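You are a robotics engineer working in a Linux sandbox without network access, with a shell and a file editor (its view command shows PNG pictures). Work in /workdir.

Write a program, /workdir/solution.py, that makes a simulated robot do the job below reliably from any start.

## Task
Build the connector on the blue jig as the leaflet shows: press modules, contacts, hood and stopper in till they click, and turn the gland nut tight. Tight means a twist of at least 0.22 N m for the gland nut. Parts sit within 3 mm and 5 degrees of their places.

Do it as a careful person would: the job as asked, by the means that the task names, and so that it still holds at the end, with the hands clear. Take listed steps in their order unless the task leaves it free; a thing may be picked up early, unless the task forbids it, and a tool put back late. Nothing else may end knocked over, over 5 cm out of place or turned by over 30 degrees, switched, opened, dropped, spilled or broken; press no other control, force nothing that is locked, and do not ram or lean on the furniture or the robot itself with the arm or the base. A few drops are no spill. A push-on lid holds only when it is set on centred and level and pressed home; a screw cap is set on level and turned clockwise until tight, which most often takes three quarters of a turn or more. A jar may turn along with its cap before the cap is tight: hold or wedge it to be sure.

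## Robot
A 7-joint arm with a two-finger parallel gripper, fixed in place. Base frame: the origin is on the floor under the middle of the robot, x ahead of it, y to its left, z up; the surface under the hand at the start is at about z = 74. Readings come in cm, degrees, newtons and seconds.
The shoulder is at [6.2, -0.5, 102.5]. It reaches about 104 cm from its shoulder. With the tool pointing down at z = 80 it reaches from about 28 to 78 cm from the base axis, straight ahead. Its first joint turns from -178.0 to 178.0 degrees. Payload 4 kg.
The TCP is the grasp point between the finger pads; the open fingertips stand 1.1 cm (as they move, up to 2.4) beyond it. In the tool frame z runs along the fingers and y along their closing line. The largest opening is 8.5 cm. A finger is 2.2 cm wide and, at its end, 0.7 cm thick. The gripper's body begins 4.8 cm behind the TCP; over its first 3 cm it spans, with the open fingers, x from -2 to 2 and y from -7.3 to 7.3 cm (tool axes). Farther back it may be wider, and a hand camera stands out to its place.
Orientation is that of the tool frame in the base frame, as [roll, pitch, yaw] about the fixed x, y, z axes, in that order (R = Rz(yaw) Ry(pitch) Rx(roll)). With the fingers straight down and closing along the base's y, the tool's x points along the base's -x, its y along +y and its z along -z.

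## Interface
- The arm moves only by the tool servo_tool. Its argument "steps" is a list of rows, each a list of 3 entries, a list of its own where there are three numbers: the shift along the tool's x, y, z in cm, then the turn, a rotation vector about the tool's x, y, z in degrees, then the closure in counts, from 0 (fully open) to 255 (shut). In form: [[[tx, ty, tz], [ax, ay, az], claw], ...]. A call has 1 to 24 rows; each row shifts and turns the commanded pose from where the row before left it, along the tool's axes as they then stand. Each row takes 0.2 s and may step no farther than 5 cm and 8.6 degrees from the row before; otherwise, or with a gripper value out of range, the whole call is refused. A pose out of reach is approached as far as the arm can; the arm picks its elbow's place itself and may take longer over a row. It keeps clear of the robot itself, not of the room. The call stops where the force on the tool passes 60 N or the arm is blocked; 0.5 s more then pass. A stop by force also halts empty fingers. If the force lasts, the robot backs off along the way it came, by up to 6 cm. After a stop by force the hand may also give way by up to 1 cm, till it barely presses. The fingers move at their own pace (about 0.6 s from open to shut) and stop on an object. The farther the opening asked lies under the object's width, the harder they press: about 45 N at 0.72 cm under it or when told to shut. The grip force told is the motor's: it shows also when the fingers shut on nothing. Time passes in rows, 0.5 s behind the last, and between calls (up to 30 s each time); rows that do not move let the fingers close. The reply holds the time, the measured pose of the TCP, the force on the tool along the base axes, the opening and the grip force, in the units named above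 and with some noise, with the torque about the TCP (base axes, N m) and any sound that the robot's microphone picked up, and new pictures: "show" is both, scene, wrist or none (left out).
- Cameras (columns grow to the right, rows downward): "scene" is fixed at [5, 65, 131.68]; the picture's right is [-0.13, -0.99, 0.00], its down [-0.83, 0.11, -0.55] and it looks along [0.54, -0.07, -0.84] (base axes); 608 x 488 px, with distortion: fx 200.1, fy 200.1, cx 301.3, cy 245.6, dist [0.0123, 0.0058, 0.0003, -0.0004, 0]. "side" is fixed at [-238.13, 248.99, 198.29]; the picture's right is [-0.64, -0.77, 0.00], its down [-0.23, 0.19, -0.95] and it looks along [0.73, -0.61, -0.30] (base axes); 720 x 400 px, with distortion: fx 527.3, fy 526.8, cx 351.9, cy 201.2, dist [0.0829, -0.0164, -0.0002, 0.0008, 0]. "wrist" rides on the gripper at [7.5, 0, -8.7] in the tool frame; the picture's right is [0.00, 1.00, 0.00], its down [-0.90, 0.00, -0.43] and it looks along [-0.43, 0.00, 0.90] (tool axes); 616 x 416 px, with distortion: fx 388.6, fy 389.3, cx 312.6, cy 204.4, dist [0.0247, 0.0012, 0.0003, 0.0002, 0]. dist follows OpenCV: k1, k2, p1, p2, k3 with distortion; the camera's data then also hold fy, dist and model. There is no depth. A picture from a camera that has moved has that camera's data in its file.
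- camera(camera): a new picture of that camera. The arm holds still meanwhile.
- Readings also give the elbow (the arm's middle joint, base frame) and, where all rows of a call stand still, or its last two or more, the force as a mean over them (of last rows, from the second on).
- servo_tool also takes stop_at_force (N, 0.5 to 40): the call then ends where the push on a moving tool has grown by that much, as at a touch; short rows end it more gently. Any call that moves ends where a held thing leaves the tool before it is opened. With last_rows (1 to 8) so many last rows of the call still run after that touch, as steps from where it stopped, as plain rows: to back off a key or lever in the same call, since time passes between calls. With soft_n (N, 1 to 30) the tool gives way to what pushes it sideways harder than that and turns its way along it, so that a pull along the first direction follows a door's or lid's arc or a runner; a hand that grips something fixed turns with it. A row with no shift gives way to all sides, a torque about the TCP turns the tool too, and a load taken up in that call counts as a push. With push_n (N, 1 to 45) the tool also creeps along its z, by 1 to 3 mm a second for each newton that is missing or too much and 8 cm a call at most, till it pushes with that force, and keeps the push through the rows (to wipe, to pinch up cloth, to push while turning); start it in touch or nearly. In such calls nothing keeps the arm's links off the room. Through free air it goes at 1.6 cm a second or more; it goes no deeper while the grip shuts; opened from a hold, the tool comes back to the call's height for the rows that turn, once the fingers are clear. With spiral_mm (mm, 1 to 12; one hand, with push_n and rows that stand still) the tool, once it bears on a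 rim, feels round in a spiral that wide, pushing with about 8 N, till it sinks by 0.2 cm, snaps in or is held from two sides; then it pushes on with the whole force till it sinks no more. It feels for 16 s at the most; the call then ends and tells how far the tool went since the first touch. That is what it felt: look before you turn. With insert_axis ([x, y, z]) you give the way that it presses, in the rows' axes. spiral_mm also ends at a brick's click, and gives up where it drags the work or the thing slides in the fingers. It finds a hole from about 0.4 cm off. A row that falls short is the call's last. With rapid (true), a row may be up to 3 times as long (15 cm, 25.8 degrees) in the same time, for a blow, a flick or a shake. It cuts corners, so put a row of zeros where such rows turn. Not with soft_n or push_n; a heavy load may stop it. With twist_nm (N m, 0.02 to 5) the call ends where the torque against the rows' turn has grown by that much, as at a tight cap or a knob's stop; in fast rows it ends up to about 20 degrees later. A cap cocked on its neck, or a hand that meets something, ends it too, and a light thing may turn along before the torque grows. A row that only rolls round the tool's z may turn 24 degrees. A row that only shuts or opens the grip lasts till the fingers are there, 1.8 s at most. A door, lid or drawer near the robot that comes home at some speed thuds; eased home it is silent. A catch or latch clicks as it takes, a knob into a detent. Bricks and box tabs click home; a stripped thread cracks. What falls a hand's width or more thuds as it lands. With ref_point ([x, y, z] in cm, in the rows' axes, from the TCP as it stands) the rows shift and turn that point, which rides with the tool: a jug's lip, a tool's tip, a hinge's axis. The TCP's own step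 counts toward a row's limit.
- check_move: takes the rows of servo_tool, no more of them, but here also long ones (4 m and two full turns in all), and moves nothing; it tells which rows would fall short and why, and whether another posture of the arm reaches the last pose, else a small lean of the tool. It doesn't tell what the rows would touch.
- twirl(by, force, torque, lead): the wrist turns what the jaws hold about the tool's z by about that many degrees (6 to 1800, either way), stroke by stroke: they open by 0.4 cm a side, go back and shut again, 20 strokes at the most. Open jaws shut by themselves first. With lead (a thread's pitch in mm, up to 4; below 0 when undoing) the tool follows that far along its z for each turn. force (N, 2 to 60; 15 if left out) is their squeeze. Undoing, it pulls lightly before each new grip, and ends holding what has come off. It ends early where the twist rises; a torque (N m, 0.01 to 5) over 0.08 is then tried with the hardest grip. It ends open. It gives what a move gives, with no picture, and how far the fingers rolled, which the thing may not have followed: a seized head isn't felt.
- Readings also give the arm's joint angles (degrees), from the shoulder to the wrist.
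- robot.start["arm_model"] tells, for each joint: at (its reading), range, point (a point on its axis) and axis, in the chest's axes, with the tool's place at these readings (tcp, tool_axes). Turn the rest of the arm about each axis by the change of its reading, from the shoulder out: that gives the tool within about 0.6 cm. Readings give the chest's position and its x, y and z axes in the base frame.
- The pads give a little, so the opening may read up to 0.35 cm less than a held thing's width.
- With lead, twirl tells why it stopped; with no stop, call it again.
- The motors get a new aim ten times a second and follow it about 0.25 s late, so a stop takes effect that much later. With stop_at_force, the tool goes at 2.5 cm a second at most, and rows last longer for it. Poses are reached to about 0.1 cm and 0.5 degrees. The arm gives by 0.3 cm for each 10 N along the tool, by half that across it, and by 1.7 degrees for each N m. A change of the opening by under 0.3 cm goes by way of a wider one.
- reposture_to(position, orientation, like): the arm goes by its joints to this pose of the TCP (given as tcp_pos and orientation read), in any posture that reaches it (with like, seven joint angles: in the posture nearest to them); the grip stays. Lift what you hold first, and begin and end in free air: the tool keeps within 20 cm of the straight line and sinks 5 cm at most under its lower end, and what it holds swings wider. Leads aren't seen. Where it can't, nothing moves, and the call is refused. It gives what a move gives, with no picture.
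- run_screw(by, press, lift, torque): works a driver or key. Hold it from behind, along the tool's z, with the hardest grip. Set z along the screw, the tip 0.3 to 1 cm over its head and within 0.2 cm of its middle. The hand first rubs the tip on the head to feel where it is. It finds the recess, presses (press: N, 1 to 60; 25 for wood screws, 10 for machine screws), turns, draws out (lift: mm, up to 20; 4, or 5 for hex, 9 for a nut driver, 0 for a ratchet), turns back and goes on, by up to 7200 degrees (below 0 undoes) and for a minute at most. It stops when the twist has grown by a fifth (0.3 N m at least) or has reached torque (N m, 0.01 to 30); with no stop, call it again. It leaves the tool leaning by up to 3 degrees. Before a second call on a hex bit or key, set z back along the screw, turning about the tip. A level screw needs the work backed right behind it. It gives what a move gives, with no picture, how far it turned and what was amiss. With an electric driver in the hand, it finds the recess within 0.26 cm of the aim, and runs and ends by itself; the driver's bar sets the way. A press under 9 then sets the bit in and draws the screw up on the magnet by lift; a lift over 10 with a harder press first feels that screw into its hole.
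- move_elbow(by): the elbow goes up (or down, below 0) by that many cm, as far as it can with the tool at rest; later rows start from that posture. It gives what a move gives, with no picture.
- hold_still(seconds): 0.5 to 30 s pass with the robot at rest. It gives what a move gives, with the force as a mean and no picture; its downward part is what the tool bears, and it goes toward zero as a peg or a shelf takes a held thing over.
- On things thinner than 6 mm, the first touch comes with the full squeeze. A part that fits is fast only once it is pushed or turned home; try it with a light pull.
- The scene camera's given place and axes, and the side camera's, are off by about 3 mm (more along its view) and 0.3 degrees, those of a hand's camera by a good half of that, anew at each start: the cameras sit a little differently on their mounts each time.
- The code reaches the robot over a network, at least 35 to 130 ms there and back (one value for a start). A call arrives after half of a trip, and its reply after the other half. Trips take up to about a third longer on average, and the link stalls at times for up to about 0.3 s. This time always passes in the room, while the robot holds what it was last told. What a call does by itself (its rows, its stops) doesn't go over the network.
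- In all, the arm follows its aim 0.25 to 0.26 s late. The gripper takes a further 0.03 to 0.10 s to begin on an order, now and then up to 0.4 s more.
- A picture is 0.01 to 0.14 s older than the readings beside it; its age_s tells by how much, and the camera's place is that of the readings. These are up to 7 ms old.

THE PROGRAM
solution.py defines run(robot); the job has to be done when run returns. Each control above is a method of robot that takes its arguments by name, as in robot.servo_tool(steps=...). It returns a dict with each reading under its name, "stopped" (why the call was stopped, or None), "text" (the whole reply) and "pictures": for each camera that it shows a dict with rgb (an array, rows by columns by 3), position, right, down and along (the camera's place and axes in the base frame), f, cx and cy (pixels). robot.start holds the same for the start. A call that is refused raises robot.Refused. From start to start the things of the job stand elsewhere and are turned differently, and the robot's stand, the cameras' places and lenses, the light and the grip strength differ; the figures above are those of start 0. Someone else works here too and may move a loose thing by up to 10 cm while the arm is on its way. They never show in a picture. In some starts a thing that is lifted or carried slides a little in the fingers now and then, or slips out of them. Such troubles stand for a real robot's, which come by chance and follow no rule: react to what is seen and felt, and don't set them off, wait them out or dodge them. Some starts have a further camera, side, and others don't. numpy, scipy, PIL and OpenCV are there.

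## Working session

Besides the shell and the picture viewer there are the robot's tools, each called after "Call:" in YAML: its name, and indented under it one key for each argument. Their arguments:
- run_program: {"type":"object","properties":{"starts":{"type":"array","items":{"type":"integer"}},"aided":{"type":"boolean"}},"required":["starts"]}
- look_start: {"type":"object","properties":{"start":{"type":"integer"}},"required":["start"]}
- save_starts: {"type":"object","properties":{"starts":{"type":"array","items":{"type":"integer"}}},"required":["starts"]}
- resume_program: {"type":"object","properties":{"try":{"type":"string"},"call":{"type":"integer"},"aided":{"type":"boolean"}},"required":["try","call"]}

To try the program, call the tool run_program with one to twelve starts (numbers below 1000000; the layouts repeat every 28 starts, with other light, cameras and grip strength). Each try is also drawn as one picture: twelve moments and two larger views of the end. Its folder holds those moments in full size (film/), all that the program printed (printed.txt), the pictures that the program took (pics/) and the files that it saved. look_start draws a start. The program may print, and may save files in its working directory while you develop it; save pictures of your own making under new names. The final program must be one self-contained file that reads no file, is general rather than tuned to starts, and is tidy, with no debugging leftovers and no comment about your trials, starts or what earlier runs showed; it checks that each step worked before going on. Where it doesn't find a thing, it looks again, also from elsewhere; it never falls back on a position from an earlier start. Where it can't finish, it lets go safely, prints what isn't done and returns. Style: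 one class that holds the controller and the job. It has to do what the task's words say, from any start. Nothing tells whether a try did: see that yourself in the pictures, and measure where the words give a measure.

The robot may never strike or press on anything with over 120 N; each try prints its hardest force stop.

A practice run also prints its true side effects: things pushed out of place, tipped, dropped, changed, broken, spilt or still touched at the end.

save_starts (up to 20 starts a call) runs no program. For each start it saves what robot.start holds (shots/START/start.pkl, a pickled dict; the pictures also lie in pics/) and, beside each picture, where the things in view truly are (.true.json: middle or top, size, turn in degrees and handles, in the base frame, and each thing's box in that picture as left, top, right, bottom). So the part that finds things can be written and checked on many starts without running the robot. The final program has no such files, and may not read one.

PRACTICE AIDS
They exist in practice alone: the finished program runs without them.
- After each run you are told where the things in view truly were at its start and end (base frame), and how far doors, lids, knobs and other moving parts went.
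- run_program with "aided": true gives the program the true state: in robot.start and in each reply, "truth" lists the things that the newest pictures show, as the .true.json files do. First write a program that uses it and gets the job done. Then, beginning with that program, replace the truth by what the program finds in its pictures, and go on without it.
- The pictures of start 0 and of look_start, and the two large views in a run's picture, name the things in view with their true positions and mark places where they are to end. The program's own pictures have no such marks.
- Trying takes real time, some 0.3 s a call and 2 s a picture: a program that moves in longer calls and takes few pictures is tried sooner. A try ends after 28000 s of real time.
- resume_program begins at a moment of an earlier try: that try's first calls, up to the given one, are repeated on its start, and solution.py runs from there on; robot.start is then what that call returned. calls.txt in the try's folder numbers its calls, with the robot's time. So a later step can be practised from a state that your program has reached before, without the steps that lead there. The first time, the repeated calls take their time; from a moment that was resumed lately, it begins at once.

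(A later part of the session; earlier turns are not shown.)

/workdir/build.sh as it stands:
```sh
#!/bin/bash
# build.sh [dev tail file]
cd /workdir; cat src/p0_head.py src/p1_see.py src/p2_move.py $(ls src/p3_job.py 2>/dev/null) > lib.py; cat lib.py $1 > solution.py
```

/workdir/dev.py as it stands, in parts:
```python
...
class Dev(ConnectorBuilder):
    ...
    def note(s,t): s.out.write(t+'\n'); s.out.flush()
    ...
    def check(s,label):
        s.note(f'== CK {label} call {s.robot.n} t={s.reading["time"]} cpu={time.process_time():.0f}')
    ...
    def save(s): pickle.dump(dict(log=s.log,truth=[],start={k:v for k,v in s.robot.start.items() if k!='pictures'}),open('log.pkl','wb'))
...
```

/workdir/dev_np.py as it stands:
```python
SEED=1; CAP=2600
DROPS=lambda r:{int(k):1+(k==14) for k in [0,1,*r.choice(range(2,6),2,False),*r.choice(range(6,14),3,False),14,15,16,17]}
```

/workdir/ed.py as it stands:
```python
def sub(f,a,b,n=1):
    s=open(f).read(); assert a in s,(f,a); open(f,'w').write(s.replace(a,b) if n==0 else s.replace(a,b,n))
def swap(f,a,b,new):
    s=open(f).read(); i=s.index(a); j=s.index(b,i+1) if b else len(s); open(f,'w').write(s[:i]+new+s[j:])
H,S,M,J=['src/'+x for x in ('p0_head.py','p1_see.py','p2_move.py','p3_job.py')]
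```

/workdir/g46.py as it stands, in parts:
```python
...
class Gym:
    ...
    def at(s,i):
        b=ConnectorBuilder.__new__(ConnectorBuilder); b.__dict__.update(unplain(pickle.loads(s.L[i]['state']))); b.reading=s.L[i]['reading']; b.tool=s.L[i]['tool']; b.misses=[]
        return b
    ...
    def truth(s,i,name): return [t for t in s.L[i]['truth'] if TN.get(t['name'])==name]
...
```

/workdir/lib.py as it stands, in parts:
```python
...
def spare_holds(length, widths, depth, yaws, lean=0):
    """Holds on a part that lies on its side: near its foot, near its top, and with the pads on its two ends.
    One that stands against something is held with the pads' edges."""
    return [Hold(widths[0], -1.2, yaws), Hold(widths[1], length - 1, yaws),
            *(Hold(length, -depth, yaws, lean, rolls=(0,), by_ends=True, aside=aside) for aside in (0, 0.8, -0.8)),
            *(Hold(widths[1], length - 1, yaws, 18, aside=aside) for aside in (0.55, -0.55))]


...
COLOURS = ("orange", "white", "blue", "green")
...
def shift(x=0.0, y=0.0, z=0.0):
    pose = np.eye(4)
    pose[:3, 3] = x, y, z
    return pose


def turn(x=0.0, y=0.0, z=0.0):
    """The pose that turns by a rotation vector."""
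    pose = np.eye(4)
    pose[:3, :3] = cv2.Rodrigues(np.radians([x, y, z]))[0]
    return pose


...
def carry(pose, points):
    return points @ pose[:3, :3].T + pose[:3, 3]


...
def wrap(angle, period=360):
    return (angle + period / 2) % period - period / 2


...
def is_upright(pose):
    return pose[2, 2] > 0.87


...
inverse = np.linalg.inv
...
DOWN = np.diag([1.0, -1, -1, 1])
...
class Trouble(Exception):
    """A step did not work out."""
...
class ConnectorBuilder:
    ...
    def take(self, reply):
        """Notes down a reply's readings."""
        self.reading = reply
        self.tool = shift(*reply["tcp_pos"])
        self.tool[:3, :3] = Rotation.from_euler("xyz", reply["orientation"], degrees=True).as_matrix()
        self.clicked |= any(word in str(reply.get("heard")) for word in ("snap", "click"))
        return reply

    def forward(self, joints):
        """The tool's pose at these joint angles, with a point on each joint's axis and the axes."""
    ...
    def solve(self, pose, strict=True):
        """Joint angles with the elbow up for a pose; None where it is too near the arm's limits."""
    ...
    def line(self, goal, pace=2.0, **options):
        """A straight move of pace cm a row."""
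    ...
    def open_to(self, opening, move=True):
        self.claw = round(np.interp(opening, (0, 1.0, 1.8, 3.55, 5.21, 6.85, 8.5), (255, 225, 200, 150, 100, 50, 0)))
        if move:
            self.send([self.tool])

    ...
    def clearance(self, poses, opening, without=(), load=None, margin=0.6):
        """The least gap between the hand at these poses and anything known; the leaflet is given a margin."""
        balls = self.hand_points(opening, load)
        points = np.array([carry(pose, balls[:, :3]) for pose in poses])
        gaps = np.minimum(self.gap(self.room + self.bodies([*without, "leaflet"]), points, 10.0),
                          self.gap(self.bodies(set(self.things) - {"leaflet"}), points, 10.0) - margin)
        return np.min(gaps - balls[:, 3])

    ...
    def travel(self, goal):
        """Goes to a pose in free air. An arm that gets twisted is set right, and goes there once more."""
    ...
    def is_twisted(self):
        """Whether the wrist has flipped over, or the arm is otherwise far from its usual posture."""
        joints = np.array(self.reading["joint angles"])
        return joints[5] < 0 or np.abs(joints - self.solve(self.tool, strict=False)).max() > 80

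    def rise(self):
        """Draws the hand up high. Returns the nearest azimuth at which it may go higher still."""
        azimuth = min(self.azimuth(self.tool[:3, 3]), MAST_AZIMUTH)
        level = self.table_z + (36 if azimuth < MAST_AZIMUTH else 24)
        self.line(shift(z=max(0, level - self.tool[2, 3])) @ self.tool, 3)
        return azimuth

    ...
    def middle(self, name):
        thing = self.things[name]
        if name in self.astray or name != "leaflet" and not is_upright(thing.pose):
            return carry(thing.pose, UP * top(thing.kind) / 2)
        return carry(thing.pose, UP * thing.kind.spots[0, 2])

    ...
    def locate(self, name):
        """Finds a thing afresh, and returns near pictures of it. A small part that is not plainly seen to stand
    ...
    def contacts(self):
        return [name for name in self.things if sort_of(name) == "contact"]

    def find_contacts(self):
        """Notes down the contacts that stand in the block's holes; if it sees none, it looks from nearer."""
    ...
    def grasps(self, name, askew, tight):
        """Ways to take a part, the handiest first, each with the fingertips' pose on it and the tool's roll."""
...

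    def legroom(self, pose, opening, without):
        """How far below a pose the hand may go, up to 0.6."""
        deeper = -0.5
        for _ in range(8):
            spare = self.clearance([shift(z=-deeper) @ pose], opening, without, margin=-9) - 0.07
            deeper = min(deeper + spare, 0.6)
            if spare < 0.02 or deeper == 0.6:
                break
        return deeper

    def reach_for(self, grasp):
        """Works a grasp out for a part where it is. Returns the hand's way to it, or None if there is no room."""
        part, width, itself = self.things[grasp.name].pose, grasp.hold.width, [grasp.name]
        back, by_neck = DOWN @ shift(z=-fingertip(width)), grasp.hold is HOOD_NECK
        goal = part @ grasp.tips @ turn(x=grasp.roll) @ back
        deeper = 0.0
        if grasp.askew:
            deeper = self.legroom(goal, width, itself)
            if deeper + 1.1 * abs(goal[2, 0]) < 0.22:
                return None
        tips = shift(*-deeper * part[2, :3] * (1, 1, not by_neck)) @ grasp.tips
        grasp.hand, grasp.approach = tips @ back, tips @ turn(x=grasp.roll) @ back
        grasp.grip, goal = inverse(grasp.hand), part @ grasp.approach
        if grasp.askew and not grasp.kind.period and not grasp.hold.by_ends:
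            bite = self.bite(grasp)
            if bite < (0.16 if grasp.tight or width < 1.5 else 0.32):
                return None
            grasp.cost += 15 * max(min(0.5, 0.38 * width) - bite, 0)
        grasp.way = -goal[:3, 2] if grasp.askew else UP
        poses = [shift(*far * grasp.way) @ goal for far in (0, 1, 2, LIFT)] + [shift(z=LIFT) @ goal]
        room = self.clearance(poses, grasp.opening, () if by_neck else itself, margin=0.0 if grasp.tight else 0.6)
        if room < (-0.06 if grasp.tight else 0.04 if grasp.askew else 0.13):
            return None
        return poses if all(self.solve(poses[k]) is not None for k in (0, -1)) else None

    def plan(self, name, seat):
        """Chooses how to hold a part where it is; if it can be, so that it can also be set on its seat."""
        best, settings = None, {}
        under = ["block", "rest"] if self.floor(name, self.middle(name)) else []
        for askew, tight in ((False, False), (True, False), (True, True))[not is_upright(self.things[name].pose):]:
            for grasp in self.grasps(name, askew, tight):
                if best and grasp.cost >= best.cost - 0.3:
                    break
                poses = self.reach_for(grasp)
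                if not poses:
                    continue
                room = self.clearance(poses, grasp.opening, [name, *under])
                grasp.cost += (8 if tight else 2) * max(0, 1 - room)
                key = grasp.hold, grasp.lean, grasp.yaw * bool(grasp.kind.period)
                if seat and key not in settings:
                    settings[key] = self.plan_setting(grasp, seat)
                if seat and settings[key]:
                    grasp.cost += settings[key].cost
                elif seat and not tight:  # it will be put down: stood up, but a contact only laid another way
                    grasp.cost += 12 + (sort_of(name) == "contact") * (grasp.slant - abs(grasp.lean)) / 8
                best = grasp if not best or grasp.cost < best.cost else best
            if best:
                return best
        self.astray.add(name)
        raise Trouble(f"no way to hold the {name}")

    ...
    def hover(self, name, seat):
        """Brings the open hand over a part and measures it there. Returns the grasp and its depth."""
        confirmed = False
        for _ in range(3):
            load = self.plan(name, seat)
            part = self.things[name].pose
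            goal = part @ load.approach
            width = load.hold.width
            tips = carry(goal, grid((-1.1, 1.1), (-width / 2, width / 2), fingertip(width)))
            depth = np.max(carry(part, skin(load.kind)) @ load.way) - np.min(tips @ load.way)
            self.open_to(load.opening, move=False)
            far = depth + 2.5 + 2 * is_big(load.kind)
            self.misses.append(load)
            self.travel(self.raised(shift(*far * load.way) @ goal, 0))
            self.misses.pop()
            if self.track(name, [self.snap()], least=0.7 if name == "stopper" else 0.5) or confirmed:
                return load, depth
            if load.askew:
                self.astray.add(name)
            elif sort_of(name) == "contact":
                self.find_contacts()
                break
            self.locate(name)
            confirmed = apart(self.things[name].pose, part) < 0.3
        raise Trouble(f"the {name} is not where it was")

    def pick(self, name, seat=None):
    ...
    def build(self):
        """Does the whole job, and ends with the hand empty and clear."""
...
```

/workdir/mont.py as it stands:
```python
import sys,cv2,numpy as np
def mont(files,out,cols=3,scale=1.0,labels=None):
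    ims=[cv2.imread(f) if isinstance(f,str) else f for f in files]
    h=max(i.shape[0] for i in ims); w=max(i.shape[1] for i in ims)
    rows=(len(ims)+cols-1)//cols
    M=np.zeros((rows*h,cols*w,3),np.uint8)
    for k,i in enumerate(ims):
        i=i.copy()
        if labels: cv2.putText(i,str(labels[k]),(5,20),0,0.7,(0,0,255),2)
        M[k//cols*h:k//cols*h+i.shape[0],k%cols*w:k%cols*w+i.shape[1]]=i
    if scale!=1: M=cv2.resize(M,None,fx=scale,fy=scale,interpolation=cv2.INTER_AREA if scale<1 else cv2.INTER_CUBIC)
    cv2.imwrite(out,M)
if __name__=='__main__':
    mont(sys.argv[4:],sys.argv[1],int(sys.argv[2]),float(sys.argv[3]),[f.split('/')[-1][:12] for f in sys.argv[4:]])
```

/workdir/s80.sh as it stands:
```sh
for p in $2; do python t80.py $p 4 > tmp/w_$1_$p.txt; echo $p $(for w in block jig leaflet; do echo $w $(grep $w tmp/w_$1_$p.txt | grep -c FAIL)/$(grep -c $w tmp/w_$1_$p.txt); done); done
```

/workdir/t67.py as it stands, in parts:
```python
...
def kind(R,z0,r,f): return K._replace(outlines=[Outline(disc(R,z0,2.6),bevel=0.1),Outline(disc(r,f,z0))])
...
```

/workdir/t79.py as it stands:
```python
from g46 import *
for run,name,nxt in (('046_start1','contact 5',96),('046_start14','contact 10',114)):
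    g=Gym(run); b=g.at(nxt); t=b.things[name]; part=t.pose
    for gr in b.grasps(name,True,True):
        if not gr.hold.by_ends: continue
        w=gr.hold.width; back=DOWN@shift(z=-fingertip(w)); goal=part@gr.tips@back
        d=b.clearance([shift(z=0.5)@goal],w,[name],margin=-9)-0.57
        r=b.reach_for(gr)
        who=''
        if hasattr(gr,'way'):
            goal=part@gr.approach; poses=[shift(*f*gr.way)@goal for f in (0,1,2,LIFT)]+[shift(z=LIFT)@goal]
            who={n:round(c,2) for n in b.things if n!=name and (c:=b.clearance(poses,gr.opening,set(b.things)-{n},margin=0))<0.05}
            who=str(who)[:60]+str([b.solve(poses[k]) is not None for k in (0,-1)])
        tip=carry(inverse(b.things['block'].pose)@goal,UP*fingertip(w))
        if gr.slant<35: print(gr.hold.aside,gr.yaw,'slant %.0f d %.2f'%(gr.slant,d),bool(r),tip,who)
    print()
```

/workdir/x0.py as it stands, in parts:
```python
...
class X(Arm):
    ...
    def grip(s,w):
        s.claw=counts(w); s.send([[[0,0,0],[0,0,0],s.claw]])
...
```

```bash
cd /workdir && for n in 0 10 21; do echo == $n; grep -v ' pic ' runs/046_start$n/trace.txt | grep -B4 'TROUBLE stopped on the way' | sed 's/ tq[^ ]*//' | cut -c1-175; done; echo == 12;  grep -v ' pic ' runs/046_start12/trace.txt | grep -B6 'TROUBLE the fingers touched' | sed 's/ tq[^ ]*//' | cut -c1-150
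```

```text
== 0
  #164 servo 3 {'stop_at_force': 6} p[49.29, 23.83, 76.28] f[0.0, 0.6, 0.2] w7.02 j3 -10.6 j7 -50.2   
  #165 servo 1  p[49.3, 23.82, 76.3] f[0.0, -1.3, -0.2] w5.6 j3 -10.6 j7 -50.2   
  #166 servo 3  p[49.29, 23.89, 79.81] f[-0.3, 0.1, 0.2] w5.6 j3 -11.4 j7 -49.4   
  #167 servo 24  p[30.42, 32.55, 88.27] f[-0.3, 0.3, 0.0] w0.0 j3 -41.2 j7 5.8 stopped in row 22: the held thing left the tool  
 TROUBLE stopped on the way: stopped in row 22: the held thing left the tool; the commanded pose is now the measured one
== 10
 find orange True 0.85 [48.46 19.87 75.41] err [-0.04 -0.03  0.01] yaw -1.0 tilt 90.0/90
 plan orange (3.64, 2.4) yaw 0 lean 144 roll 0 tight 0 slant 54 cost 35.29 cpu 0
  #139 servo 10  p[45.36, 25.07, 80.7] f[-2.2, 0.6, 12.8] w5.06 j3 22.4 j7 -138.1   
  #140 servo 2 {'stop_at_force': 10} p[45.42, 25.03, 80.69] f[-0.8, 0.0, 1.3] w5.06 j3 22.6 j7 -138.2 stopped in row 2: TOUCH  
 TROUBLE stopped on the way: stopped in row 2: the force on the tool changed by as much as was asked; the commanded pose now lies on the row's line, as far along as the tool g
== 21
  #218 servo 1  p[39.26, 22.0, 76.53] f[0.5, -0.1, 0.1] w3.63 j3 -5.9 j7 8.3   
  #219 servo 3  p[39.2, 21.97, 80.01] f[0.3, 0.1, -0.9] w3.63 j3 -7.3 j7 14.3   
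  #220 servo 24  p[42.56, 20.26, 82.21] f[-0.2, -0.5, 0.0] w0.0 j3 18.8 j7 -94.5   
  #221 servo 10  p[42.56, 20.25, 82.23] f[0.0, 0.1, 0.6] w0.0 j3 18.8 j7 -94.4 stopped in row 1: the held thing left the tool  
 TROUBLE stopped on the way: stopped in row 1: the held thing left the tool; the commanded pose is now the measured one
== 12
 track hood True m0.78 s1.00 [ 0.02 -0.01  0.    0.    0.   -0.24] [64.92 25.7  80.17]
  #541 servo 14 {'stop_at_force': 8} p[65.79, 24.84, 93.2] f[0.6, -0.8, 0.3] w6.72 j3 94.9 j7 -175.5   
  #542 servo 1  p[65.3, 25.26, 93.14] f[-0.3, 0.4, 0.3] w6.72 j3 95.1 j7 -175.0   
  #543 servo 1  p[65.11, 25.32, 93.22] f[-0.1, 0.3, -0.4] w6.72 j3 92.1 j7 -175.0   
  #544 servo 24 {'stop_at_force': 6} p[65.18, 25.41, 84.88] f[0.9, 0.3, 0.3] w6.72 j3 89.5 j7 -170.4   
  #545 servo 11 {'stop_at_force': 6} p[65.16, 25.43, 84.69] f[-1.4, 0.6, 1.1] w6.72 j3 89.2 j7 -170.4 stopped in row 4: TOUCH  
 TROUBLE the fingers touched something beside the hood
--
 track hood True m0.79 s1.00 [ 0.01 -0.    0.    0.    0.   -0.1 ] [64.93 25.7  80.17]
  #557 servo 14 {'stop_at_force': 8} p[65.51, 24.92, 93.2] f[0.2, -1.3, 0.1] w6.72 j3 97.9 j7 -175.2   
  #558 servo 1  p[65.3, 25.28, 93.21] f[0.0, -0.9, 0.8] w6.72 j3 97.8 j7 -175.4   
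  #559 servo 1  p[65.18, 25.37, 93.21] f[0.3, 0.2, 0.4] w6.72 j3 97.1 j7 -175.2   
  #560 servo 24 {'stop_at_force': 6} p[65.12, 25.48, 85.11] f[0.1, 0.4, -0.8] w6.72 j3 90.0 j7 -170.6   
  #561 servo 7 {'stop_at_force': 6} p[65.15, 25.49, 84.68] f[-0.7, 0.8, 0.5] w6.72 j3 89.6 j7 -170.6 stopped in row 4: TOUCH  
 TROUBLE the fingers touched something beside the hood
```

```bash
cd /workdir && cat > t87.py <<'E'
from g46 import *
g=Gym('046_start10'); b=g.at(41); name='orange'; part=b.things[name].pose
gr=[x for x in b.grasps(name,True,False) if x.lean==144 and x.roll==0 and x.hold.width==3.64][0]; print(b.reach_for(gr) is not None)
goal=part@gr.approach
for f in (0,2,3.5,5,6,7): P=shift(*f*gr.way)@goal; print(f,P[:3,3],{n:round(b.clearance([P],gr.opening,set(b.things)-{n},margin=0 if n=='leaflet' else -9),2) for n in ('leaflet','block','jig','white','blue','green','stopper')})
print([(n,b.middle(n).round()) for n in b.things], [t['centre'] for t in g.truth(36,'contact')])
E
python t87.py
```

```text
True
0 [47.9  20.8  76.66] {'leaflet': 0.68, 'block': 0.07, 'jig': 0.68, 'white': 0.68, 'blue': 0.68, 'green': 0.68, 'stopper': 0.68}
2 [47.05 22.18 77.84] {'leaflet': 1.85, 'block': 1.25, 'jig': 1.85, 'white': 1.85, 'blue': 1.36, 'green': 1.85, 'stopper': 1.85}
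3.5 [46.42 23.22 78.72] {'leaflet': 2.73, 'block': 2.12, 'jig': 2.73, 'white': 2.73, 'blue': 1.43, 'green': 2.73, 'stopper': 2.73}
5 [45.79 24.25 79.6 ] {'leaflet': 3.62, 'block': 2.67, 'jig': 3.62, 'white': 3.62, 'blue': 1.62, 'green': 3.62, 'stopper': 3.62}
6 [45.37 24.94 80.19] {'leaflet': 4.2, 'block': 2.86, 'jig': 4.2, 'white': 4.2, 'blue': 1.92, 'green': 4.2, 'stopper': 4.2}
7 [44.95 25.63 80.78] {'leaflet': 4.5, 'block': 2.91, 'jig': 4.5, 'white': 4.5, 'blue': 2.21, 'green': 4.5, 'stopper': 4.5}
[('leaflet', array([52.,  5., 75.])), ('jig', array([37., -4., 75.])), ('hood', array([ 63., -37.,  81.])), ('rest', array([ 47., -30.,  75.])), ('white', array([53., 46., 81.])), ('blue', array([50., 31., 79.])), ('green', array([52., 41., 81.])), ('block', array([43., 40., 77.])), ('nut', array([46., 40., 79.])), ('grommet', array([47., 47., 79.])), ('stopper', array([43., 11., 77.])), ('orange', array([48., 20., 75.]))] [[35.2, 39.2, 76.7], [40.3, 38.2, 76.7], [34.1, 34.1, 76.7], [39.2, 33.1, 76.7]]
```

```bash
cd /workdir && cat > e.py <<'E'
exec(open('ed.py').read())
swap(J,'    def legroom(','    def reach_for(','''    def legroom(self, grasp, pose):
        """How much lower than a pose the hand can go. In a tight spot it may pass close beside things."""
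        deeper = -0.5
        for _ in range(8 if grasp.tight else 1):
            spare = self.clearance([shift(z=-deeper) @ pose], grasp.hold.width, [grasp.name], margin=-9) - 0.07
            deeper = min(deeper + spare, 0.6)
            if spare < 0.02 or deeper == 0.6:
                break
        return deeper

''')
sub(J,'self.legroom(goal, width, itself)','self.legroom(grasp, goal)')
sub(J,'''                room = self.clearance(poses, grasp.opening, [name, *under])''','''                room = self.clearance([shift(z=0.3 * tight) @ pose for pose in poses], grasp.opening, [name, *under])''')
sub(H,'''by_ends=True, aside=aside) for aside in (0, 0.8, -0.8)),''','''by_ends=True, aside=aside)
              for aside in (0, 0.8, -0.8, 1.0, -1.0)),''')
sub(J,'''            self.locate(name)
        load, depth''','''            self.locate(name)
        if name in COLOURS and not is_upright(self.things[name].pose) and not self.contacts():
            self.find_contacts()  # a slanted hand has to keep clear of them
        load, depth''')
E
python e.py; cat src/p[0-3]*.py > lib.py; export OMP_NUM_THREADS=1 OPENBLAS_NUM_THREADS=1; bash s80.sh c "contact stopper"; grep FAIL tmp/w_c_contact.txt | grep -v leaflet| tr '\n' ';'; grep -v FAIL tmp/w_c_contact.txt | cut -d'|' -f2 | cut -d' ' -f1-3 | sort | uniq -c | tr -s ' \n' ' '; python t79.py | grep True | cut -c1-50
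```

```text
contact block 6/47 jig 0/21 leaflet 11/24
stopper block 4/46 jig 3/22 leaflet 7/24
 5 0 block a2 L2.3 FAIL 2s;15 0 block a4 L0.2 FAIL 2s;19 1 block a-19 L6.0 FAIL 2s;20 3 block a26 L1.2 FAIL 3s;23 0 block a-4 L2.1 FAIL 2s;25 1 block a14 L0.5 FAIL 2s; 10 w1.0 a0 19 T w0.54 a0 5 T w1.0 a0 6 TE w4.4 a-0.8 4 TE w4.4 a-1.0 3 TE w4.4 a0 22 TE w4.4 a0.8 6 TE w4.4 a1.0 0.8 270 slant 0 d -0.30 True [ -1.86 -12.04   0.07
-0.8 90 slant 0 d -0.30 True [ -1.86 -12.04   0.07
0.8 285 slant 15 d -0.21 True [ -1.86 -12.04   0.3
-0.8 105 slant 15 d -0.21 True [ -1.86 -12.04   0.
1.0 270 slant 0 d -0.10 True [ -1.85 -12.24   0.07
-1.0 90 slant 0 d -0.10 True [ -1.85 -12.24   0.07
1.0 285 slant 15 d -0.01 True [ -1.85 -12.23   0.3
-1.0 105 slant 15 d -0.01 True [ -1.85 -12.23   0.
```

```bash
cd /workdir && cat > dev_w.py <<'E'
class Wall(Nat):
    def perch(s,az):
        tw=s.is_twisted(); j=s.reading['joint angles']; super().perch(az)
        if tw and s.table is not None: s.note(f" UNTWIST {j} -> {s.reading['joint angles']} {s.reading['stopped']} still {s.is_twisted()}")
    def flip(s):
        s.perch(s.rise()); j=s.solve(s.tool,False); j[4]=wrap(j[4]+180+s.rng.uniform(-60,60)); j[5]*=-1; j[6]=wrap(j[6]+180+s.rng.uniform(-60,60)); j=np.clip(j,-170,170)
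        P=s.forward(j)[0]
        try: s.take(s.robot.reposture_to(position=P[:3,3].tolist(),orientation=Rotation.from_matrix(P[:3,:3]).as_euler('xyz',degrees=True).tolist(),like=j.tolist())); s.note(f" FLIPPED {s.reading['joint angles']}")
        except s.robot.Refused as e: s.note(f' FLIP refused {e}')
    def pick(s,name,seat=None):
        super().pick(name,seat)
        if len(s.fitted) in s.flips: s.flips.remove(len(s.fitted)); s.flip()
    def bring(s,seat):
        k=len(s.fitted); r=s.rng
        if k in s.walls:
            s.walls.remove(k)
            for _ in range(400):
                w=r.choice(['block','block','block','jig']); W=s.things[w].pose; pr=s.things[w].kind.solids[0]; q=r.integers(4); a,b=(pr.a,pr.b) if q%2==0 else (pr.b,pr.a)
                e=W@turn(z=90*q)@shift(a+r.uniform(.55,.8),r.uniform(-b+3,b-3),0.9 if w=='block' else 0.2)
                P=e@turn(x=r.choice([-22,22]))@turn(y=-4)@turn(z=r.choice([0,180]))@DOWN@shift(*-s.held.grip[:3,3])
                T=carry(inverse(s.table),e[:3,3])
                if (s.table_size/2-np.abs(T[:2])).min()>5 and np.linalg.norm(e[:3,3]-(s.things['block'].pose+s.things['jig'].pose)[:3,3]/2)<17 and s.solve(P) is not None and s.solve(shift(z=4)@P) is not None and s.clearance([P,shift(z=4)@P],2.4)>0.1: break
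            else: return super().bring(seat)
            s.travel(shift(z=4)@P); s.line(P,0.6,stop_at_force=6); s.note(f' INJECT {s.held.name} by {w} T {T.round(1)}')
            s.open_to(2.4); s.held.lost=True; s.injected=True
            raise Trouble('injected')
        return super().bring(seat)
    def steps(s,order): return super().steps(order)[:12]
def run(robot):
    d=Wall(robot); d.rng=r=np.random.default_rng(SEED+int(abs(sum(robot.start['joint angles'])*10))); d.skipped=False
    d.drops={}; d.flips=[2,4]; d.walls=list(range(6,12))
    try: d.build(); d.check('end')
    except Exception: traceback.print_exc(limit=-3)
    finally: d.save()
E
./build.sh "dev.py dev_np.py dev_n.py dev_w.py"; python -c "import solution"
```

```text
(no output)
```

Call:
run_program:
  starts: [2,7,14,22]
  aided: true

```text
start 2: the program ran to its end; ended at 1681 s after 699 calls; force stops 0; side effects: none; picture: runs/047_start2/film.png
truly, at the start (base frame, cm): connector jig middle [30.6, 32.9, 75.4], turned 18.0 degrees; connector housing middle [72.2, 8.5, 78.1], turned -36.0 degrees; housing gasket middle [67.2, 1.6, 76.5], turned -36.0 degrees; orange module middle [29.0, 65.6, 79.0], turned -89.0 degrees; white module middle [25.0, 69.8, 79.0], turned -49.0 degrees; blue module middle [35.3, 58.1, 79.0], turned -49.0 degrees; green module middle [28.4, 55.5, 79.0], turned -135.0 degrees; connector hood middle [77.3, 15.5, 80.2], turned -36.0 degrees; gland nut middle [26.2, 60.5, 78.0], turned -49.0 degrees; connector shell rest middle [72.2, 8.5, 75.1], turned -36.0 degrees; connector leaflet middle [54.4, 40.2, 87.3], turned -45.0 degrees
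truly, at the end (base frame, cm): connector jig middle [30.6, 32.9, 75.4], turned 18.0 degrees; connector housing middle [30.5, 33.0, 77.3], turned 18.0 degrees; housing gasket middle [30.6, 33.0, 78.1], turned 18.0 degrees; orange module middle [26.0, 31.5, 78.3], turned -162.0 degrees; white module middle [29.0, 32.5, 78.3], turned -161.0 degrees; power contact middle [32.3, 32.6, 80.6], turned -54.0 degrees; power contact middle [31.7, 34.3, 80.6], turned 29.0 degrees; blue module middle [32.0, 33.5, 78.3], turned -162.0 degrees; power contact middle [41.0, 38.5, 74.5], turned 46.0 degrees; power contact middle [26.3, 30.6, 80.6], turned -38.0 degrees; green module middle [35.0, 34.4, 78.3], turned -162.0 degrees; connector hood middle [77.3, 15.5, 80.2], turned -36.0 degrees; gland nut middle [26.2, 60.5, 78.0], turned -48.0 degrees; connector leaflet middle [54.4, 40.2, 87.3], turned -45.0 degrees; connector parts block middle [24.3, 58.8, 75.6], turned -48.0 degrees
T 7 no way to hold the contact 3
T 7 no way to hold the contact 3
FAILED ('contact',)
T 8 the fingers touched something beside the con
T 8 the fingers touched something beside the con
T 8 the fingers touched something beside the con
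T 8 the fingers touched something beside the con
T 8 the fingers touched something beside the con
T 8 the fingers touched something beside the con
T 8 the fingers touched something beside the con
FAILED ('contact',)
T 9 no way to hold the contact 7
T 9 no way to hold the contact 7
FAILED ('contact',)
T 10 the contact 11 has left the fingers
T 10 stopped on the way: stopped in row 18: the h
The connector is built.

start 7: the program ran to its end; ended at 2103 s after 940 calls; force stops 0; side effects: cn contact5 on the floor; picture: runs/047_start7/film.png
truly, at the start (base frame, cm): connector jig middle [41.2, 6.3, 75.4], turned 74.0 degrees; connector housing middle [55.4, -24.5, 78.1], turned -85.0 degrees; housing gasket middle [46.9, -25.2, 76.5], turned -85.0 degrees; rubber grommet middle [52.5, 53.8, 78.0], turned -90.0 degrees; orange module middle [57.8, 43.4, 79.0], turned -90.0 degrees; power contact middle [42.1, 53.7, 76.7], turned -90.0 degrees; power contact middle [47.3, 53.7, 76.7], turned -90.0 degrees; white module middle [57.7, 53.8, 79.0], turned -90.0 degrees; power contact middle [42.2, 48.5, 76.7], turned -90.0 degrees; power contact middle [47.4, 48.5, 76.7], turned -90.0 degrees; blue module middle [57.8, 38.2, 79.0], turned -90.0 degrees; power contact middle [42.2, 43.3, 76.7], turned -90.0 degrees; power contact middle [47.4, 43.3, 76.7], turned -90.0 degrees; green module middle [57.8, 48.6, 79.0], turned -90.0 degrees; power contact middle [42.2, 38.1, 76.7], turned -90.0 degrees; power contact middle [47.4, 38.1, 76.7], turned -90.0 degrees
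truly, at the end (base frame, cm): connector jig middle [41.2, 6.3, 75.4], turned 74.0 degrees; connector housing middle [41.3, 4.3, 78.2], turned 72.0 degrees; housing gasket middle [41.3, 4.4, 79.0], turned 72.0 degrees; rubber grommet middle [52.5, 53.8, 78.0], turned -90.0 degrees; orange module middle [39.8, 0.0, 79.6], turned -108.0 degrees; white module middle [40.8, 2.9, 79.3], turned -108.0 degrees; power contact middle [42.6, 16.0, 75.9], turned -42.0 degrees; blue module middle [41.8, 5.9, 79.0], turned -108.0 degrees; power contact middle [45.5, 15.3, 75.9], turned -155.0 degrees; green module middle [42.8, 8.9, 78.7], turned -108.0 degrees; power contact middle [42.7, 25.0, 74.5], turned -150.0 degrees; connector hood middle [64.0, -23.8, 80.2], turned -85.0 degrees; gland nut middle [52.5, 46.0, 78.0], turned -90.0 degrees; gland stopper middle [63.0, 37.3, 75.3], turned -38.0 degrees; connector parts block middle [49.9, 45.9, 75.6], turned -90.0 degrees; connector leaflet middle [61.6, 11.6, 87.3], turned -86.0 degrees
T 0 stopped on the way: stopped in row 9: the he
T 6 stopped on the way: stopped in row 13: the h
T 7 the fingers did not shut on the contact 4
T 7 the contact 4 does not go in
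T 7 the jig is not to be found
T 7 the jig is not to be found
FAILED ('contact',)
T 8 the jig is not to be found
T 8 stopped on the way: stopped in row 9: the he
T 8 the jig is not to be found
FAILED ('contact',)
T 9 the jig is not to be found
T 9 the jig is not to be found
FAILED ('contact',)
Giving up: failed. Not fitted: contact, contact, contact

start 14: the program ran to its end; ended at 1489 s after 690 calls; force stops 0; side effects: cn contact5 on the floor; picture: runs/047_start14/film.png
truly, at the start (base frame, cm): connector jig middle [39.0, 7.7, 75.4], turned -119.0 degrees; connector housing middle [44.4, -35.3, 78.1], turned -97.0 degrees; housing gasket middle [35.9, -34.2, 76.5], turned -97.0 degrees; orange module middle [48.0, 31.8, 79.0], turned -89.0 degrees; white module middle [47.8, 42.2, 79.0], turned -89.0 degrees; blue module middle [48.1, 26.6, 79.0], turned -89.0 degrees; green module middle [47.9, 37.0, 79.0], turned -89.0 degrees; power contact middle [37.7, 26.5, 76.7], turned -89.0 degrees; connector hood middle [61.8, -36.1, 78.7], turned 41.0 degrees; gland nut middle [42.7, 34.4, 78.0], turned -89.0 degrees; connector leaflet middle [61.1, 0.0, 87.3], turned -88.0 degrees
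truly, at the end (base frame, cm): connector jig middle [39.0, 7.7, 75.4], turned -119.0 degrees; connector housing middle [39.0, 7.7, 77.3], turned -119.0 degrees; housing gasket middle [39.1, 7.7, 78.1], turned 60.0 degrees; orange module middle [41.4, 11.8, 78.3], turned -119.0 degrees; power contact middle [32.2, 41.9, 76.7], turned -89.0 degrees; power contact middle [37.4, 42.0, 76.7], turned -89.0 degrees; white module middle [39.8, 9.1, 78.3], turned -119.0 degrees; power contact middle [39.1, 5.9, 80.6], turned -17.0 degrees; power contact middle [42.1, 11.4, 80.6], turned 52.0 degrees; blue module middle [38.3, 6.3, 78.3], turned -119.0 degrees; power contact middle [37.5, 6.8, 80.6], turned 31.0 degrees; green module middle [36.7, 3.6, 78.3], turned -119.0 degrees; power contact middle [40.6, 8.6, 80.6], turned 5.0 degrees; power contact middle [39.0, 9.5, 80.6], turned -156.0 degrees; connector hood middle [61.9, -36.1, 78.7], turned 41.0 degrees; gland nut middle [42.7, 34.3, 78.0], turned -89.0 degrees
T 6 the contact 6 is not to be found
T 6 the contact 6 is not to be found
FAILED ('contact',)
The connector is built.

start 22: the program ran to its end; ended at 1497 s after 688 calls; force stops 0; side effects: none; picture: runs/047_start22/film.png
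truly, at the start (base frame, cm): connector jig middle [45.7, 13.9, 75.4], turned 85.0 degrees; connector housing middle [44.4, -24.9, 78.1], turned -82.0 degrees; housing gasket middle [35.9, -26.1, 76.5], turned -82.0 degrees; orange module middle [52.5, 43.0, 79.0], turned -82.0 degrees; white module middle [52.5, 54.5, 79.0], turned -79.0 degrees; blue module middle [55.5, 39.1, 79.0], turned -79.0 degrees; green module middle [53.5, 49.4, 79.0], turned -79.0 degrees; connector hood middle [42.4, -6.1, 78.0], turned 16.0 degrees; gland nut middle [47.5, 48.3, 78.0], turned -180.0 degrees; connector leaflet middle [61.9, 10.0, 87.3], turned -90.0 degrees; connector shell rest middle [44.4, -24.9, 75.1], turned -82.0 degrees
truly, at the end (base frame, cm): connector jig middle [45.7, 13.9, 75.4], turned 85.0 degrees; connector housing middle [45.7, 13.9, 77.3], turned 85.0 degrees; housing gasket middle [45.7, 13.8, 78.1], turned 86.0 degrees; orange module middle [45.3, 9.2, 78.3], turned -94.0 degrees; white module middle [45.6, 12.3, 78.3], turned -95.0 degrees; power contact middle [45.3, 15.3, 81.1], turned -38.0 degrees; blue module middle [45.8, 15.4, 78.3], turned -95.0 degrees; power contact middle [50.9, 14.5, 74.5], turned 175.0 degrees; power contact middle [46.2, 9.1, 80.6], turned 95.0 degrees; green module middle [46.1, 18.6, 78.3], turned -94.0 degrees; power contact middle [44.4, 9.2, 80.6], turned -106.0 degrees; power contact middle [46.5, 12.2, 80.6], turned -174.0 degrees; connector hood middle [42.4, -6.1, 78.0], turned 16.0 degrees; gland nut middle [47.6, 48.2, 78.0], turned -179.0 degrees; connector leaflet middle [61.9, 10.0, 87.3], turned -90.0 degrees; connector parts block middle [46.4, 45.2, 75.6], turned -79.0 degrees
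T 6 stopped on the way: stopped in row 8: the he
T 8 the contact 4 is not home
T 9 no way to hold the contact 1
T 9 no way to hold the contact 1
FAILED ('contact',)
T 10 no way to hold the contact 2
T 10 no way to hold the contact 2
FAILED ('contact',)
T 11 the contact 6 is not home
T 11 no way to hold the contact 6
T 11 no way to hold the contact 6
FAILED ('contact',)
The connector is built.
```

```bash
cd /workdir && grep -h 'UNTWIST\|FLIP ' runs/047_*/trace.txt | sed 's/\.[0-9]//g' | cut -c1-130; echo; grep -v ' pic ' runs/047_start7/trace.txt | grep -B32 'TROUBLE the contact 4 does not go in' | sed 's/ tq[^ ]*//; s/ j3.*j7 [^ ]*//; s/stop_at_force/F/' | cut -c1-135
```

```text
 FLIP refused it found no way there; nothing moved
 FLIP refused it found no way there; nothing moved
 UNTWIST [140, 41, 122, 110, -35, 59, -30] -> [50, -4, 1, 96, -0, 50, 0] None still False
 FLIP refused it found no way there; nothing moved
 FLIP refused it found no way there; nothing moved
 UNTWIST [-13, 27, -112, 95, 48, 64, -39] -> [-13, 27, -112, 95, 48, 65, -39] None still True
 UNTWIST [150, 45, 123, 109, 132, -63, -102] -> [135, 41, 129, 98, 115, -86, -125] None still True
 UNTWIST [149, 47, 124, 110, 130, -65, -100] -> [135, 41, 129, 97, 115, -87, -125] None still True
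 UNTWIST [100, 83, 120, 91, 92, -116, -175] -> [67, -4, 2, 96, 0, 50, -0] None still False
 UNTWIST [149, 45, 123, 109, 132, -64, -101] -> [135, 41, 129, 98, 115, -87, -125] None still True
 UNTWIST [150, 46, 123, 109, 131, -64, -101] -> [70, -4, 2, 96, 0, 50, -0] None still False
 UNTWIST [75, 5, -3, 107, -131, -57, 130] -> [47, -4, -5, 96, -1, 49, 1] None still False
 UNTWIST [86, 4, 7, 108, -132, -56, 130] -> [58, -4, 4, 97, 0, 49, -0] None still False
 FLIP refused it found no way there; nothing moved
 FLIP refused it found no way there; nothing moved
 FLIP refused it found no way there; nothing moved
 FLIP refused it found no way there; nothing moved
 UNTWIST [-29, -0, -11, 112, 132, -62, -125] -> [14, -4, 1, 96, 0, 50, 0] None still False
 UNTWIST [-11, 6, -21, 106, 135, -56, -133] -> [33, -4, 0, 96, -0, 50, 0] None still False

  #335 servo 15  p[41.45, 12.62, 91.1] f[0.5, -0.2, -0.6] w8.55   
  #336 move_ 0 {'by': 7.510124654194044} p[41.43, 12.75, 91.11] f[0.3, -0.2, 0.5] w8.55   
  #338 servo 15  p[47.38, 30.85, 94.98] f[0.9, -0.3, -0.2] w8.55   
  #340 servo 14  p[31.19, 28.7, 93.54] f[-0.1, 0.4, 0.8] w8.55   
 find contact 4 True 0.83 [41.24 26.68 74.52] err [0.04 0.08 0.02] yaw -0.0 tilt 90.0/90
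  #342 servo 24  p[31.43, 19.17, 85.36] f[-0.4, 0.6, 0.1] w8.55   
  #343 servo 10  p[42.6, 17.16, 83.2] f[0.6, -0.2, 0.2] w8.55   
  #344 move_ 0 {'by': 4.213562968918893} p[42.6, 17.16, 83.24] f[0.4, 0.2, 0.1] w8.55   
  #346 servo 17  p[43.38, 28.34, 87.07] f[-0.1, -0.1, -1.0] w8.55   
  #348 servo 17  p[32.32, 28.43, 83.74] f[-0.5, 0.5, -0.5] w8.55   
  #349 move_ 0 {'by': 11.346688873701666} p[32.32, 28.41, 83.73] f[0.7, -0.4, -0.7] w8.55   
 find contact 4 True 0.90 [41.26 26.63 74.5 ] err [ 0.06  0.03 -0.  ] yaw 0.0 tilt 90.0/90
 plan contact 4 (1.0, 1.85) yaw 180 lean -45 roll 0 tight 0 slant 45 cost 14.89 cpu 0
  #351 servo 20  p[42.62, 31.39, 79.1] f[0.6, 0.0, 0.3] w2.38   
 track contact 4 True m0.95 s0.88 [-0.04  0.09  0.    0.    0.    0.71] [41.2  26.73 74.5 ] err [-0.    0.13 -0.  ] yaw -0.0 tilt 90.0/
  #353 servo 4 {'F': 8} p[42.32, 30.06, 77.86] f[-0.2, -0.2, 0.1] w2.38   
  #354 servo 6 {'F': 6} p[41.97, 28.77, 76.56] f[-0.3, -0.2, -1.2] w2.38   
  #355 servo 1  p[41.88, 28.86, 76.55] f[0.2, 0.2, -0.5] w2.38   
  #356 servo 1  p[41.88, 28.86, 76.55] f[-0.2, 0.6, 0.7] w1.0   
  #357 servo 3  p[41.86, 28.89, 79.89] f[-0.2, -0.4, -0.3] w1.0   
  #358 servo 24  p[41.24, 3.18, 96.11] f[0.3, -1.2, 0.0] w1.0   
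  #359 servo 6  p[41.05, 1.62, 89.84] f[0.1, 1.4, -0.1] w1.0   
 hold m0.85 s0.41 [-0.03 -0.    0.07 -0.19 -1.51  0.23] moved [-0.11  0.02  0.12] -1.5 [38.97  2.24 87.61] err [-0.13  0.04  0.11] yaw 
 track jig True m0.14 s0.22 [-0.29 -0.23  0.    0.    0.    2.39] [41.12  6.42 75.39] err [-0.08  0.02 -0.01] yaw -0.2 tilt 0.0/0
  #361 servo 8 {'F': 8} p[40.98, 1.74, 85.95] f[1.0, -0.7, 0.0] w1.0   
  #362 servo 1 {'F': 8} p[41.02, 1.54, 85.58] f[-1.1, -0.5, -0.1] w1.0   
  #363 servo 1  p[41.0, 1.72, 85.58] f[0.1, 0.6, -0.4] w1.0   
  #364 servo 1  p[41.02, 1.56, 85.6] f[0.3, 0.7, -0.1] w1.0   
  #365 servo 12 {'F': 8} p[40.94, 1.56, 84.97] f[-0.6, -0.2, -0.6] w1.0 stopped in row 6: TOUCH  
  #366 servo 9 {'F': 8} p[40.97, 1.55, 84.97] f[-0.6, -1.0, -0.3] w1.0 stopped in row 4: TOUCH  
  #367 servo 8 {'push_n': 8, 'insert_axis': [0.69, 0.01, 0.73], 'spiral_mm': 4} p[41.38, 1.38, 84.37] f[-7.4, 1.7, 8.5] w1.0   [0.42, -
  #368 servo 6 {'F': 8} p[41.43, 1.33, 84.33] f[-4.4, 2.2, 0.0] w1.0 stopped in row 4: TOUCH  
 TROUBLE the contact 4 does not go in
```

```bash
cd /workdir && cat > tq.sh <<'E'
#!/bin/bash
# tq.sh run from-pattern n [width]
grep -v ' pic ' runs/$1/trace.txt | sed -n "/$2/,\$p" | head -$3 | sed 's/ tq[^ ]*//; s/stop_at_force/F/; s/servo //; s/\(\.[0-9]\)[0-9]*/\1/g; s/, /,/g; s/  */ /g' | cut -c1-${4:-110}
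E
chmod +x tq.sh; grep -v '^  #' runs/047_start7/trace.txt | grep -v ' pic ' | cut -c1-100 | grep -v 'find [a-z]* \(True\|False\)' | sed -n '/CK housing/,/contact 4 does not/p' | grep -v ' hold \| plan \(orange\|white\|blue\|green\)\|track \(orange\|white\|blue\|green\)' | sed 's/\(\.[0-9]\)[0-9]*/\1/g;s/  */ /g' | head -60
```

```text
== CK housing call 22 t=57.3 cpu=15
 plan housing (0.1, 1.1) yaw 90 lean 0 roll 0 tight 0 slant 0 cost 2.9 cpu 0
 track housing True m0.8 s0.5 [-0.0 -0.0 0. 0. 0. -0.1] [ 55.3 -24.5 78.0] err [-0
 TROUBLE stopped on the way: stopped in row 9: the held thing left the tool; the commanded pose is n
== CK housing call 38 t=98.0 cpu=19
 track jig True m1.0 s0.8 [-0.0 0.0 0. 0. 0. 0.0] [41.1 6.3 75.3] err [-0.0 0.
 track jig True m1.0 s0.8 [-0. 0. 0. 0. 0. 0.] [41.1 6.3 75.3] err [-0.0 0.0 -0.0] ya
 lies_on True m0.7 s0.7 [ 0.0 0.0 -0. -0.2 0.0 -0.0] [41.1 6.4 77.2] err [-0.0 -0. 
 track jig True m0.9 s0.9 [ 0.0 -0.0 0. 0. 0. 0.0] [41.1 6.3 75.3] err [-0.0 0.
 lies_on True m0.9 s0.6 [0.0 0.0 0.1 0.1 0.3 0.1 ] [41.1 6.4 77.4] err [-0.0 0.0 0.1
== CK gasket call 45 t=111.4 cpu=19
 plan gasket (5.6, -0.7) yaw 0 lean 0 roll 0 tight 0 slant 0 cost 0.5 cpu 0
 track gasket True m0.8 s1.0 [-0.1 0.0 0. 0. 0. -0.1] [ 46.8 -25.1 76.5] err [-0.
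 track jig True m0.8 s0.5 [-0.0 0.0 0. 0. 0. -0.0] [41.1 6.3 75.3] err [-0.0 0.
 inserted left 0.2 clicked False
 track jig True m0.8 s0.5 [ 0.0 -0.0 0. 0. 0. -0.0] [41.1 6.3 75.3] err [-0.0 0.
 lies_on True m0.9 s0.5 [-0.0 0. 0.3 0.0 -0.7 -0.0] [41.1 6.2 78.5 ] err [-0.0 -0.1
== CK orange call 68 t=145.2 cpu=20
 FLIP refused it found no way there; nothing moved
 track jig True m0.7 s0.2 [-0.0 0.0 0. 0. 0. -0.1] [41.1 6.3 75.3] err [-0.0 0.
 inserted left 1.4 clicked False
 pressed left 0.0 clicked True
== CK white call 89 t=182.1 cpu=21
 track jig True m0.7 s0.3 [-0.0 0.0 0. 0. 0. -0.1] [41.1 6.3 75.3] err [-0.0 0.
 inserted left 1.1 clicked False
 pressed left 0.0 clicked True
== CK blue call 108 t=217.0 cpu=21
 FLIP refused it found no way there; nothing moved
 track jig True m0.7 s0.2 [-0.0 -0.0 0. 0. 0. 0.1] [41.1 6.3 75.3] err [-0.0 -0.
 inserted left 0.6 clicked False
 pressed left 0.0 clicked True
== CK green call 132 t=256.7 cpu=22
 track jig True m0.7 s0.2 [ 0.0 -0.0 0. 0. 0. 0.1 ] [41.1 6.2 75.3] err [-0.0 -0.
 inserted left 1.2 clicked False
 pressed left 0.0 clicked True
== CK contact call 151 t=291.0 cpu=23
 plan contact 5 (1.0, 2.4) yaw 45 lean 0 roll 0 tight 0 slant 0 cost 0.1 cpu 0
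 track contact 5 True m0.8 s0.6 [-0.0 -0.0 0. 0. 0. 0. ] [47.3 43.2 76.6] err [-0.
 INJECT contact 5 by jig T [-12. 6.8 0.2]
 TROUBLE injected
== CK contact call 167 t=322.9 cpu=24
 find contact 5 True 0.5 [50.0 20.8 74.5] err [0.0 0.0 0.0] yaw 0.0 tilt 90.0/90
 find contact 5 True 0.7 [50.0 20.7 74.5] err [ 0.0 -0.0 0.0] yaw 0.0 tilt 90.0/90
 plan contact 5 (0.5, -1.2) yaw 0 lean 99 roll 0 tight 1 slant 9 cost 11.4 cpu 3
 track contact 5 True m0.7 s0.7 [-0.0 0.1 0. 0. 0. -0.4 ] [49.9 20.8 74.5] err [-0.
 TROUBLE stopped on the way: stopped in row 13: the held thing left the tool; the commanded pose is 
== CK contact call 193 t=382.8 cpu=36
 find contact 5 True 0.9 [49.8 16.7 74.5 ] err [ 0.0 0.0 -0. ] yaw 0.0 tilt 90.0/90
 UNTWIST [-29.1, -0.1, -11.9, 112.5, 132.4, -62.4, -125.4] -> [14.9, -4.9, 1.5, 96.7, 0.0, 50.2, 0.4
 find contact 5 True 0.7 [49.7 16.6 74.5] err [-0.0 -0.0 0.0] yaw 0.0 tilt 90.0/90
 plan contact 5 (1.0, 1.8) yaw 0 lean 126 roll 0 tight 1 slant 36 cost 18.9 cpu 5
 track contact 5 True m0.7 s0.8 [ 0.0 -0. 0. 0. 0. 0.2] [49.8 16.6 74.5] err [ 0.
 put down contact 5 [43.1 25.8 74.4] err [ 0.0 0.0 -0.0] yaw -0.0 tilt 90.3/90
 find contact 5 True 0.8 [43.0 25.8 74.5] err [-0.0 0.0 0.0] yaw -0.0 tilt 90.0/90
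 find contact 5 True 0.9 [43.0 25.7 74.5] err [-0.0 -0.0 0.0] yaw -0.0 tilt 90.0/90
 plan contact 5 (1.0, 1.8) yaw 180 lean -45 roll 0 tight 0 slant 45 cost 11.1 cpu 0
 track contact 5 True m0.9 s0.8 [-0.0 0.0 0. 0. 0. -0.5] [43.0 25.8 74.5] err [-0.
 track jig False m0.6 s0.4 [-0.1 0.1 0. 0. 0. -0.2] [41.1 6.2 75.3] err [-0.0 -0
 track jig True m0.7 s0.3 [ 0.0 0.1 0. 0. 0. -0.6 ] [41.1 6.4 75.3] err [-0.0 0.
 inserted left 0.2 clicked False
```

```bash
cd /workdir && ./tq.sh 047_start7 'track contact 5 True m0.9' 34 150; cat > t88.py <<'E'
from g46 import *
g=Gym(sys.argv[1]); last=None
for i,l in enumerate(g.L):
    t=g.truth(i,sys.argv[2])
    if t and (last is None or np.abs(np.subtract(t[0]['centre'],last)).max()>0.25): last=t[0]['centre']; print(i,l['tag'],last,os.path.basename(g.F[i]))
E
python t88.py 047_start7 housing
```

```text
 track contact 5 True m0.9 s0.8 [-0.0 0.0 0. 0. 0. -0.5] [43.0 25.8 74.5] err [-0.0 0.0 0.0] yaw -0.0 tilt 90.0/90
 #246 4 {'F': 8} p[42.8,29.5,77.9] f[-0.1,-0.1,0.5] w2.3 j3 7.1 j7 -148.5 
 #247 6 {'F': 6} p[42.8,27.9,76.6] f[0.4,0.4,-0.6] w2.3 j3 6.2 j7 -149.8 
 #248 1 p[42.9,28.1,76.5] f[-1.5,-1.2,1.5] w2.3 j3 6.1 j7 -149.6 
 #249 1 p[42.9,28.1,76.5] f[-0.9,-0.7,2.2] w0.9 j3 6.2 j7 -150.0 
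 #250 3 p[43.0,28.2,80.0] f[-0.8,-0.5,0.4] w0.9 j3 6.7 j7 -148.3 
 #251 24 p[42.0,0.0,90.4] f[0.1,0.3,-0.5] w0.9 j3 -23.7 j7 -34.4 
 #252 3 p[42.0,0.0,87.6] f[0.1,0.1,0.1] w0.9 j3 -24.1 j7 -34.1 
 hold m1.0 s0.3 [-0.0 0. 0.0 -0.0 -0.8 0.0] moved [-0.1 0.0 0.1 ] -0.8 [40.5 1.6 85.4] err [-0.0 0.0 0.1] yaw 0.0 tilt 1.0/0
 track jig False m0.6 s0.4 [-0.1 0.1 0. 0. 0. -0.2] [41.1 6.2 75.3] err [-0.0 -0.1 -0.0] yaw -0.2 tilt 0.0/0
 #254 4 p[36.7,-5.5,88.4] f[-0.6,-0.4,-0.4] w0.9 j3 -22.3 j7 -27.5 
 track jig True m0.7 s0.3 [ 0.0 0.1 0. 0. 0. -0.6 ] [41.1 6.4 75.3] err [-0.0 0.0 -0.0] yaw -0.8 tilt 0.0/0
 #256 4 p[42.0,-0.0,87.5] f[0.1,0.3,-0.8] w0.9 j3 -23.0 j7 -33.4 
 hold m1.0 s0.3 [-0.0 0. 0.0 -0.0 -1.1 0.0] moved [-0.1 0.0 0.1] -1.1 [40.5 1.5 85.2] err [-0.1 0.1 0.0] yaw 0.0 tilt 1.2/0
 #258 3 {'F': 8} p[42.0,0.1,86.0] f[0.8,-0.7,1.0] w0.9 j3 -23.5 j7 -33.8 
 #259 1 {'F': 8} p[42.2,0.1,85.6] f[0.3,-0.5,-0.3] w0.9 j3 -23.2 j7 -34.1 
 #260 1 p[42.2,0.2,85.6] f[0.4,-0.1,-0.9] w0.9 j3 -23.2 j7 -34.1 
 #261 12 {'F': 8} p[42.1,0.3,85.0] f[-0.5,-0.6,0.3] w0.9 j3 -23.0 j7 -33.8 stopped in row 6: TOUCH 
 #262 9 {'F': 8} p[42.1,0.2,85.0] f[-0.4,-0.6,-0.1] w0.9 j3 -22.9 j7 -33.8 stopped in row 3: TOUCH 
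 #263 8 {'push_n': 8,'insert_axis': [0.7,-0.0,0.7],'spiral_mm': 4} p[42.1,0.1,83.0] f[-0.7,-0.7,1.8] w0.9 j3 -22.2 j7 -32.9 stopped in row 8: it sank 
 #264 1 p[42.1,0.1,83.0] f[-0.7,-0.3,0.1] w1.7 j3 -22.2 j7 -32.9 
 inserted left 0.2 clicked False
 #265 3 p[42.1,0.1,86.5] f[-0.7,0.0,-0.1] w1.7 j3 -22.6 j7 -33.7 
 #266 1 p[42.1,0.1,86.5] f[1.1,0.9,0.1] w0.0 j3 -22.6 j7 -33.7 
 #267 7 {'F': 8} p[40.6,1.8,86.2] f[0.4,-0.3,0.2] w0.0 j3 -14.9 j7 -58.2 
 #268 1 p[40.7,1.7,86.3] f[-0.3,0.2,-0.2] w0.0 j3 -14.8 j7 -58.1 
 #269 12 {'F': 22} p[40.7,1.6,85.2] f[0.0,0.3,0.9] w0.0 j3 -14.1 j7 -58.4 stopped in row 11: TOUCH snap 
 #270 2 p[40.6,1.6,87.2] f[-0.1,0.0,-0.1] w0.0 j3 -14.8 j7 -57.2 
 pressed left 0.0 clicked True
== CK contact call 270 t=556.4 cpu=53
 plan contact 4 (1.0,2.4) yaw 45 lean 0 roll 0 tight 0 slant 0 cost 0.1 cpu 0
 #271 22 p[47.5,38.0,83.6] f[-0.3,0.3,-0.2] w2.3 j3 -33.7 j7 -17.3 
 track contact 4 True m0.7 s0.6 [-0.1 -0.0 0. 0. 0. 0. ] [47.3 38.0 76.6] err [-0.0 -0.1 -0.0] yaw -0.0 tilt 0.0/0
 #273 4 {'F': 8} p[47.5,38.1,81.9] f[-0.1,0.1,1.0] w2.3 j3 -32.9 j7 -17.9 
0  snap<overlook [55.4, -24.5, 78.1] 004_wrist.png
12 housing snap<look_at [41.2, 6.4, 77.3] 055_wrist.png
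79 contact snap<check_hold [41.3, 4.3, 78.2] 420_wrist.png
```

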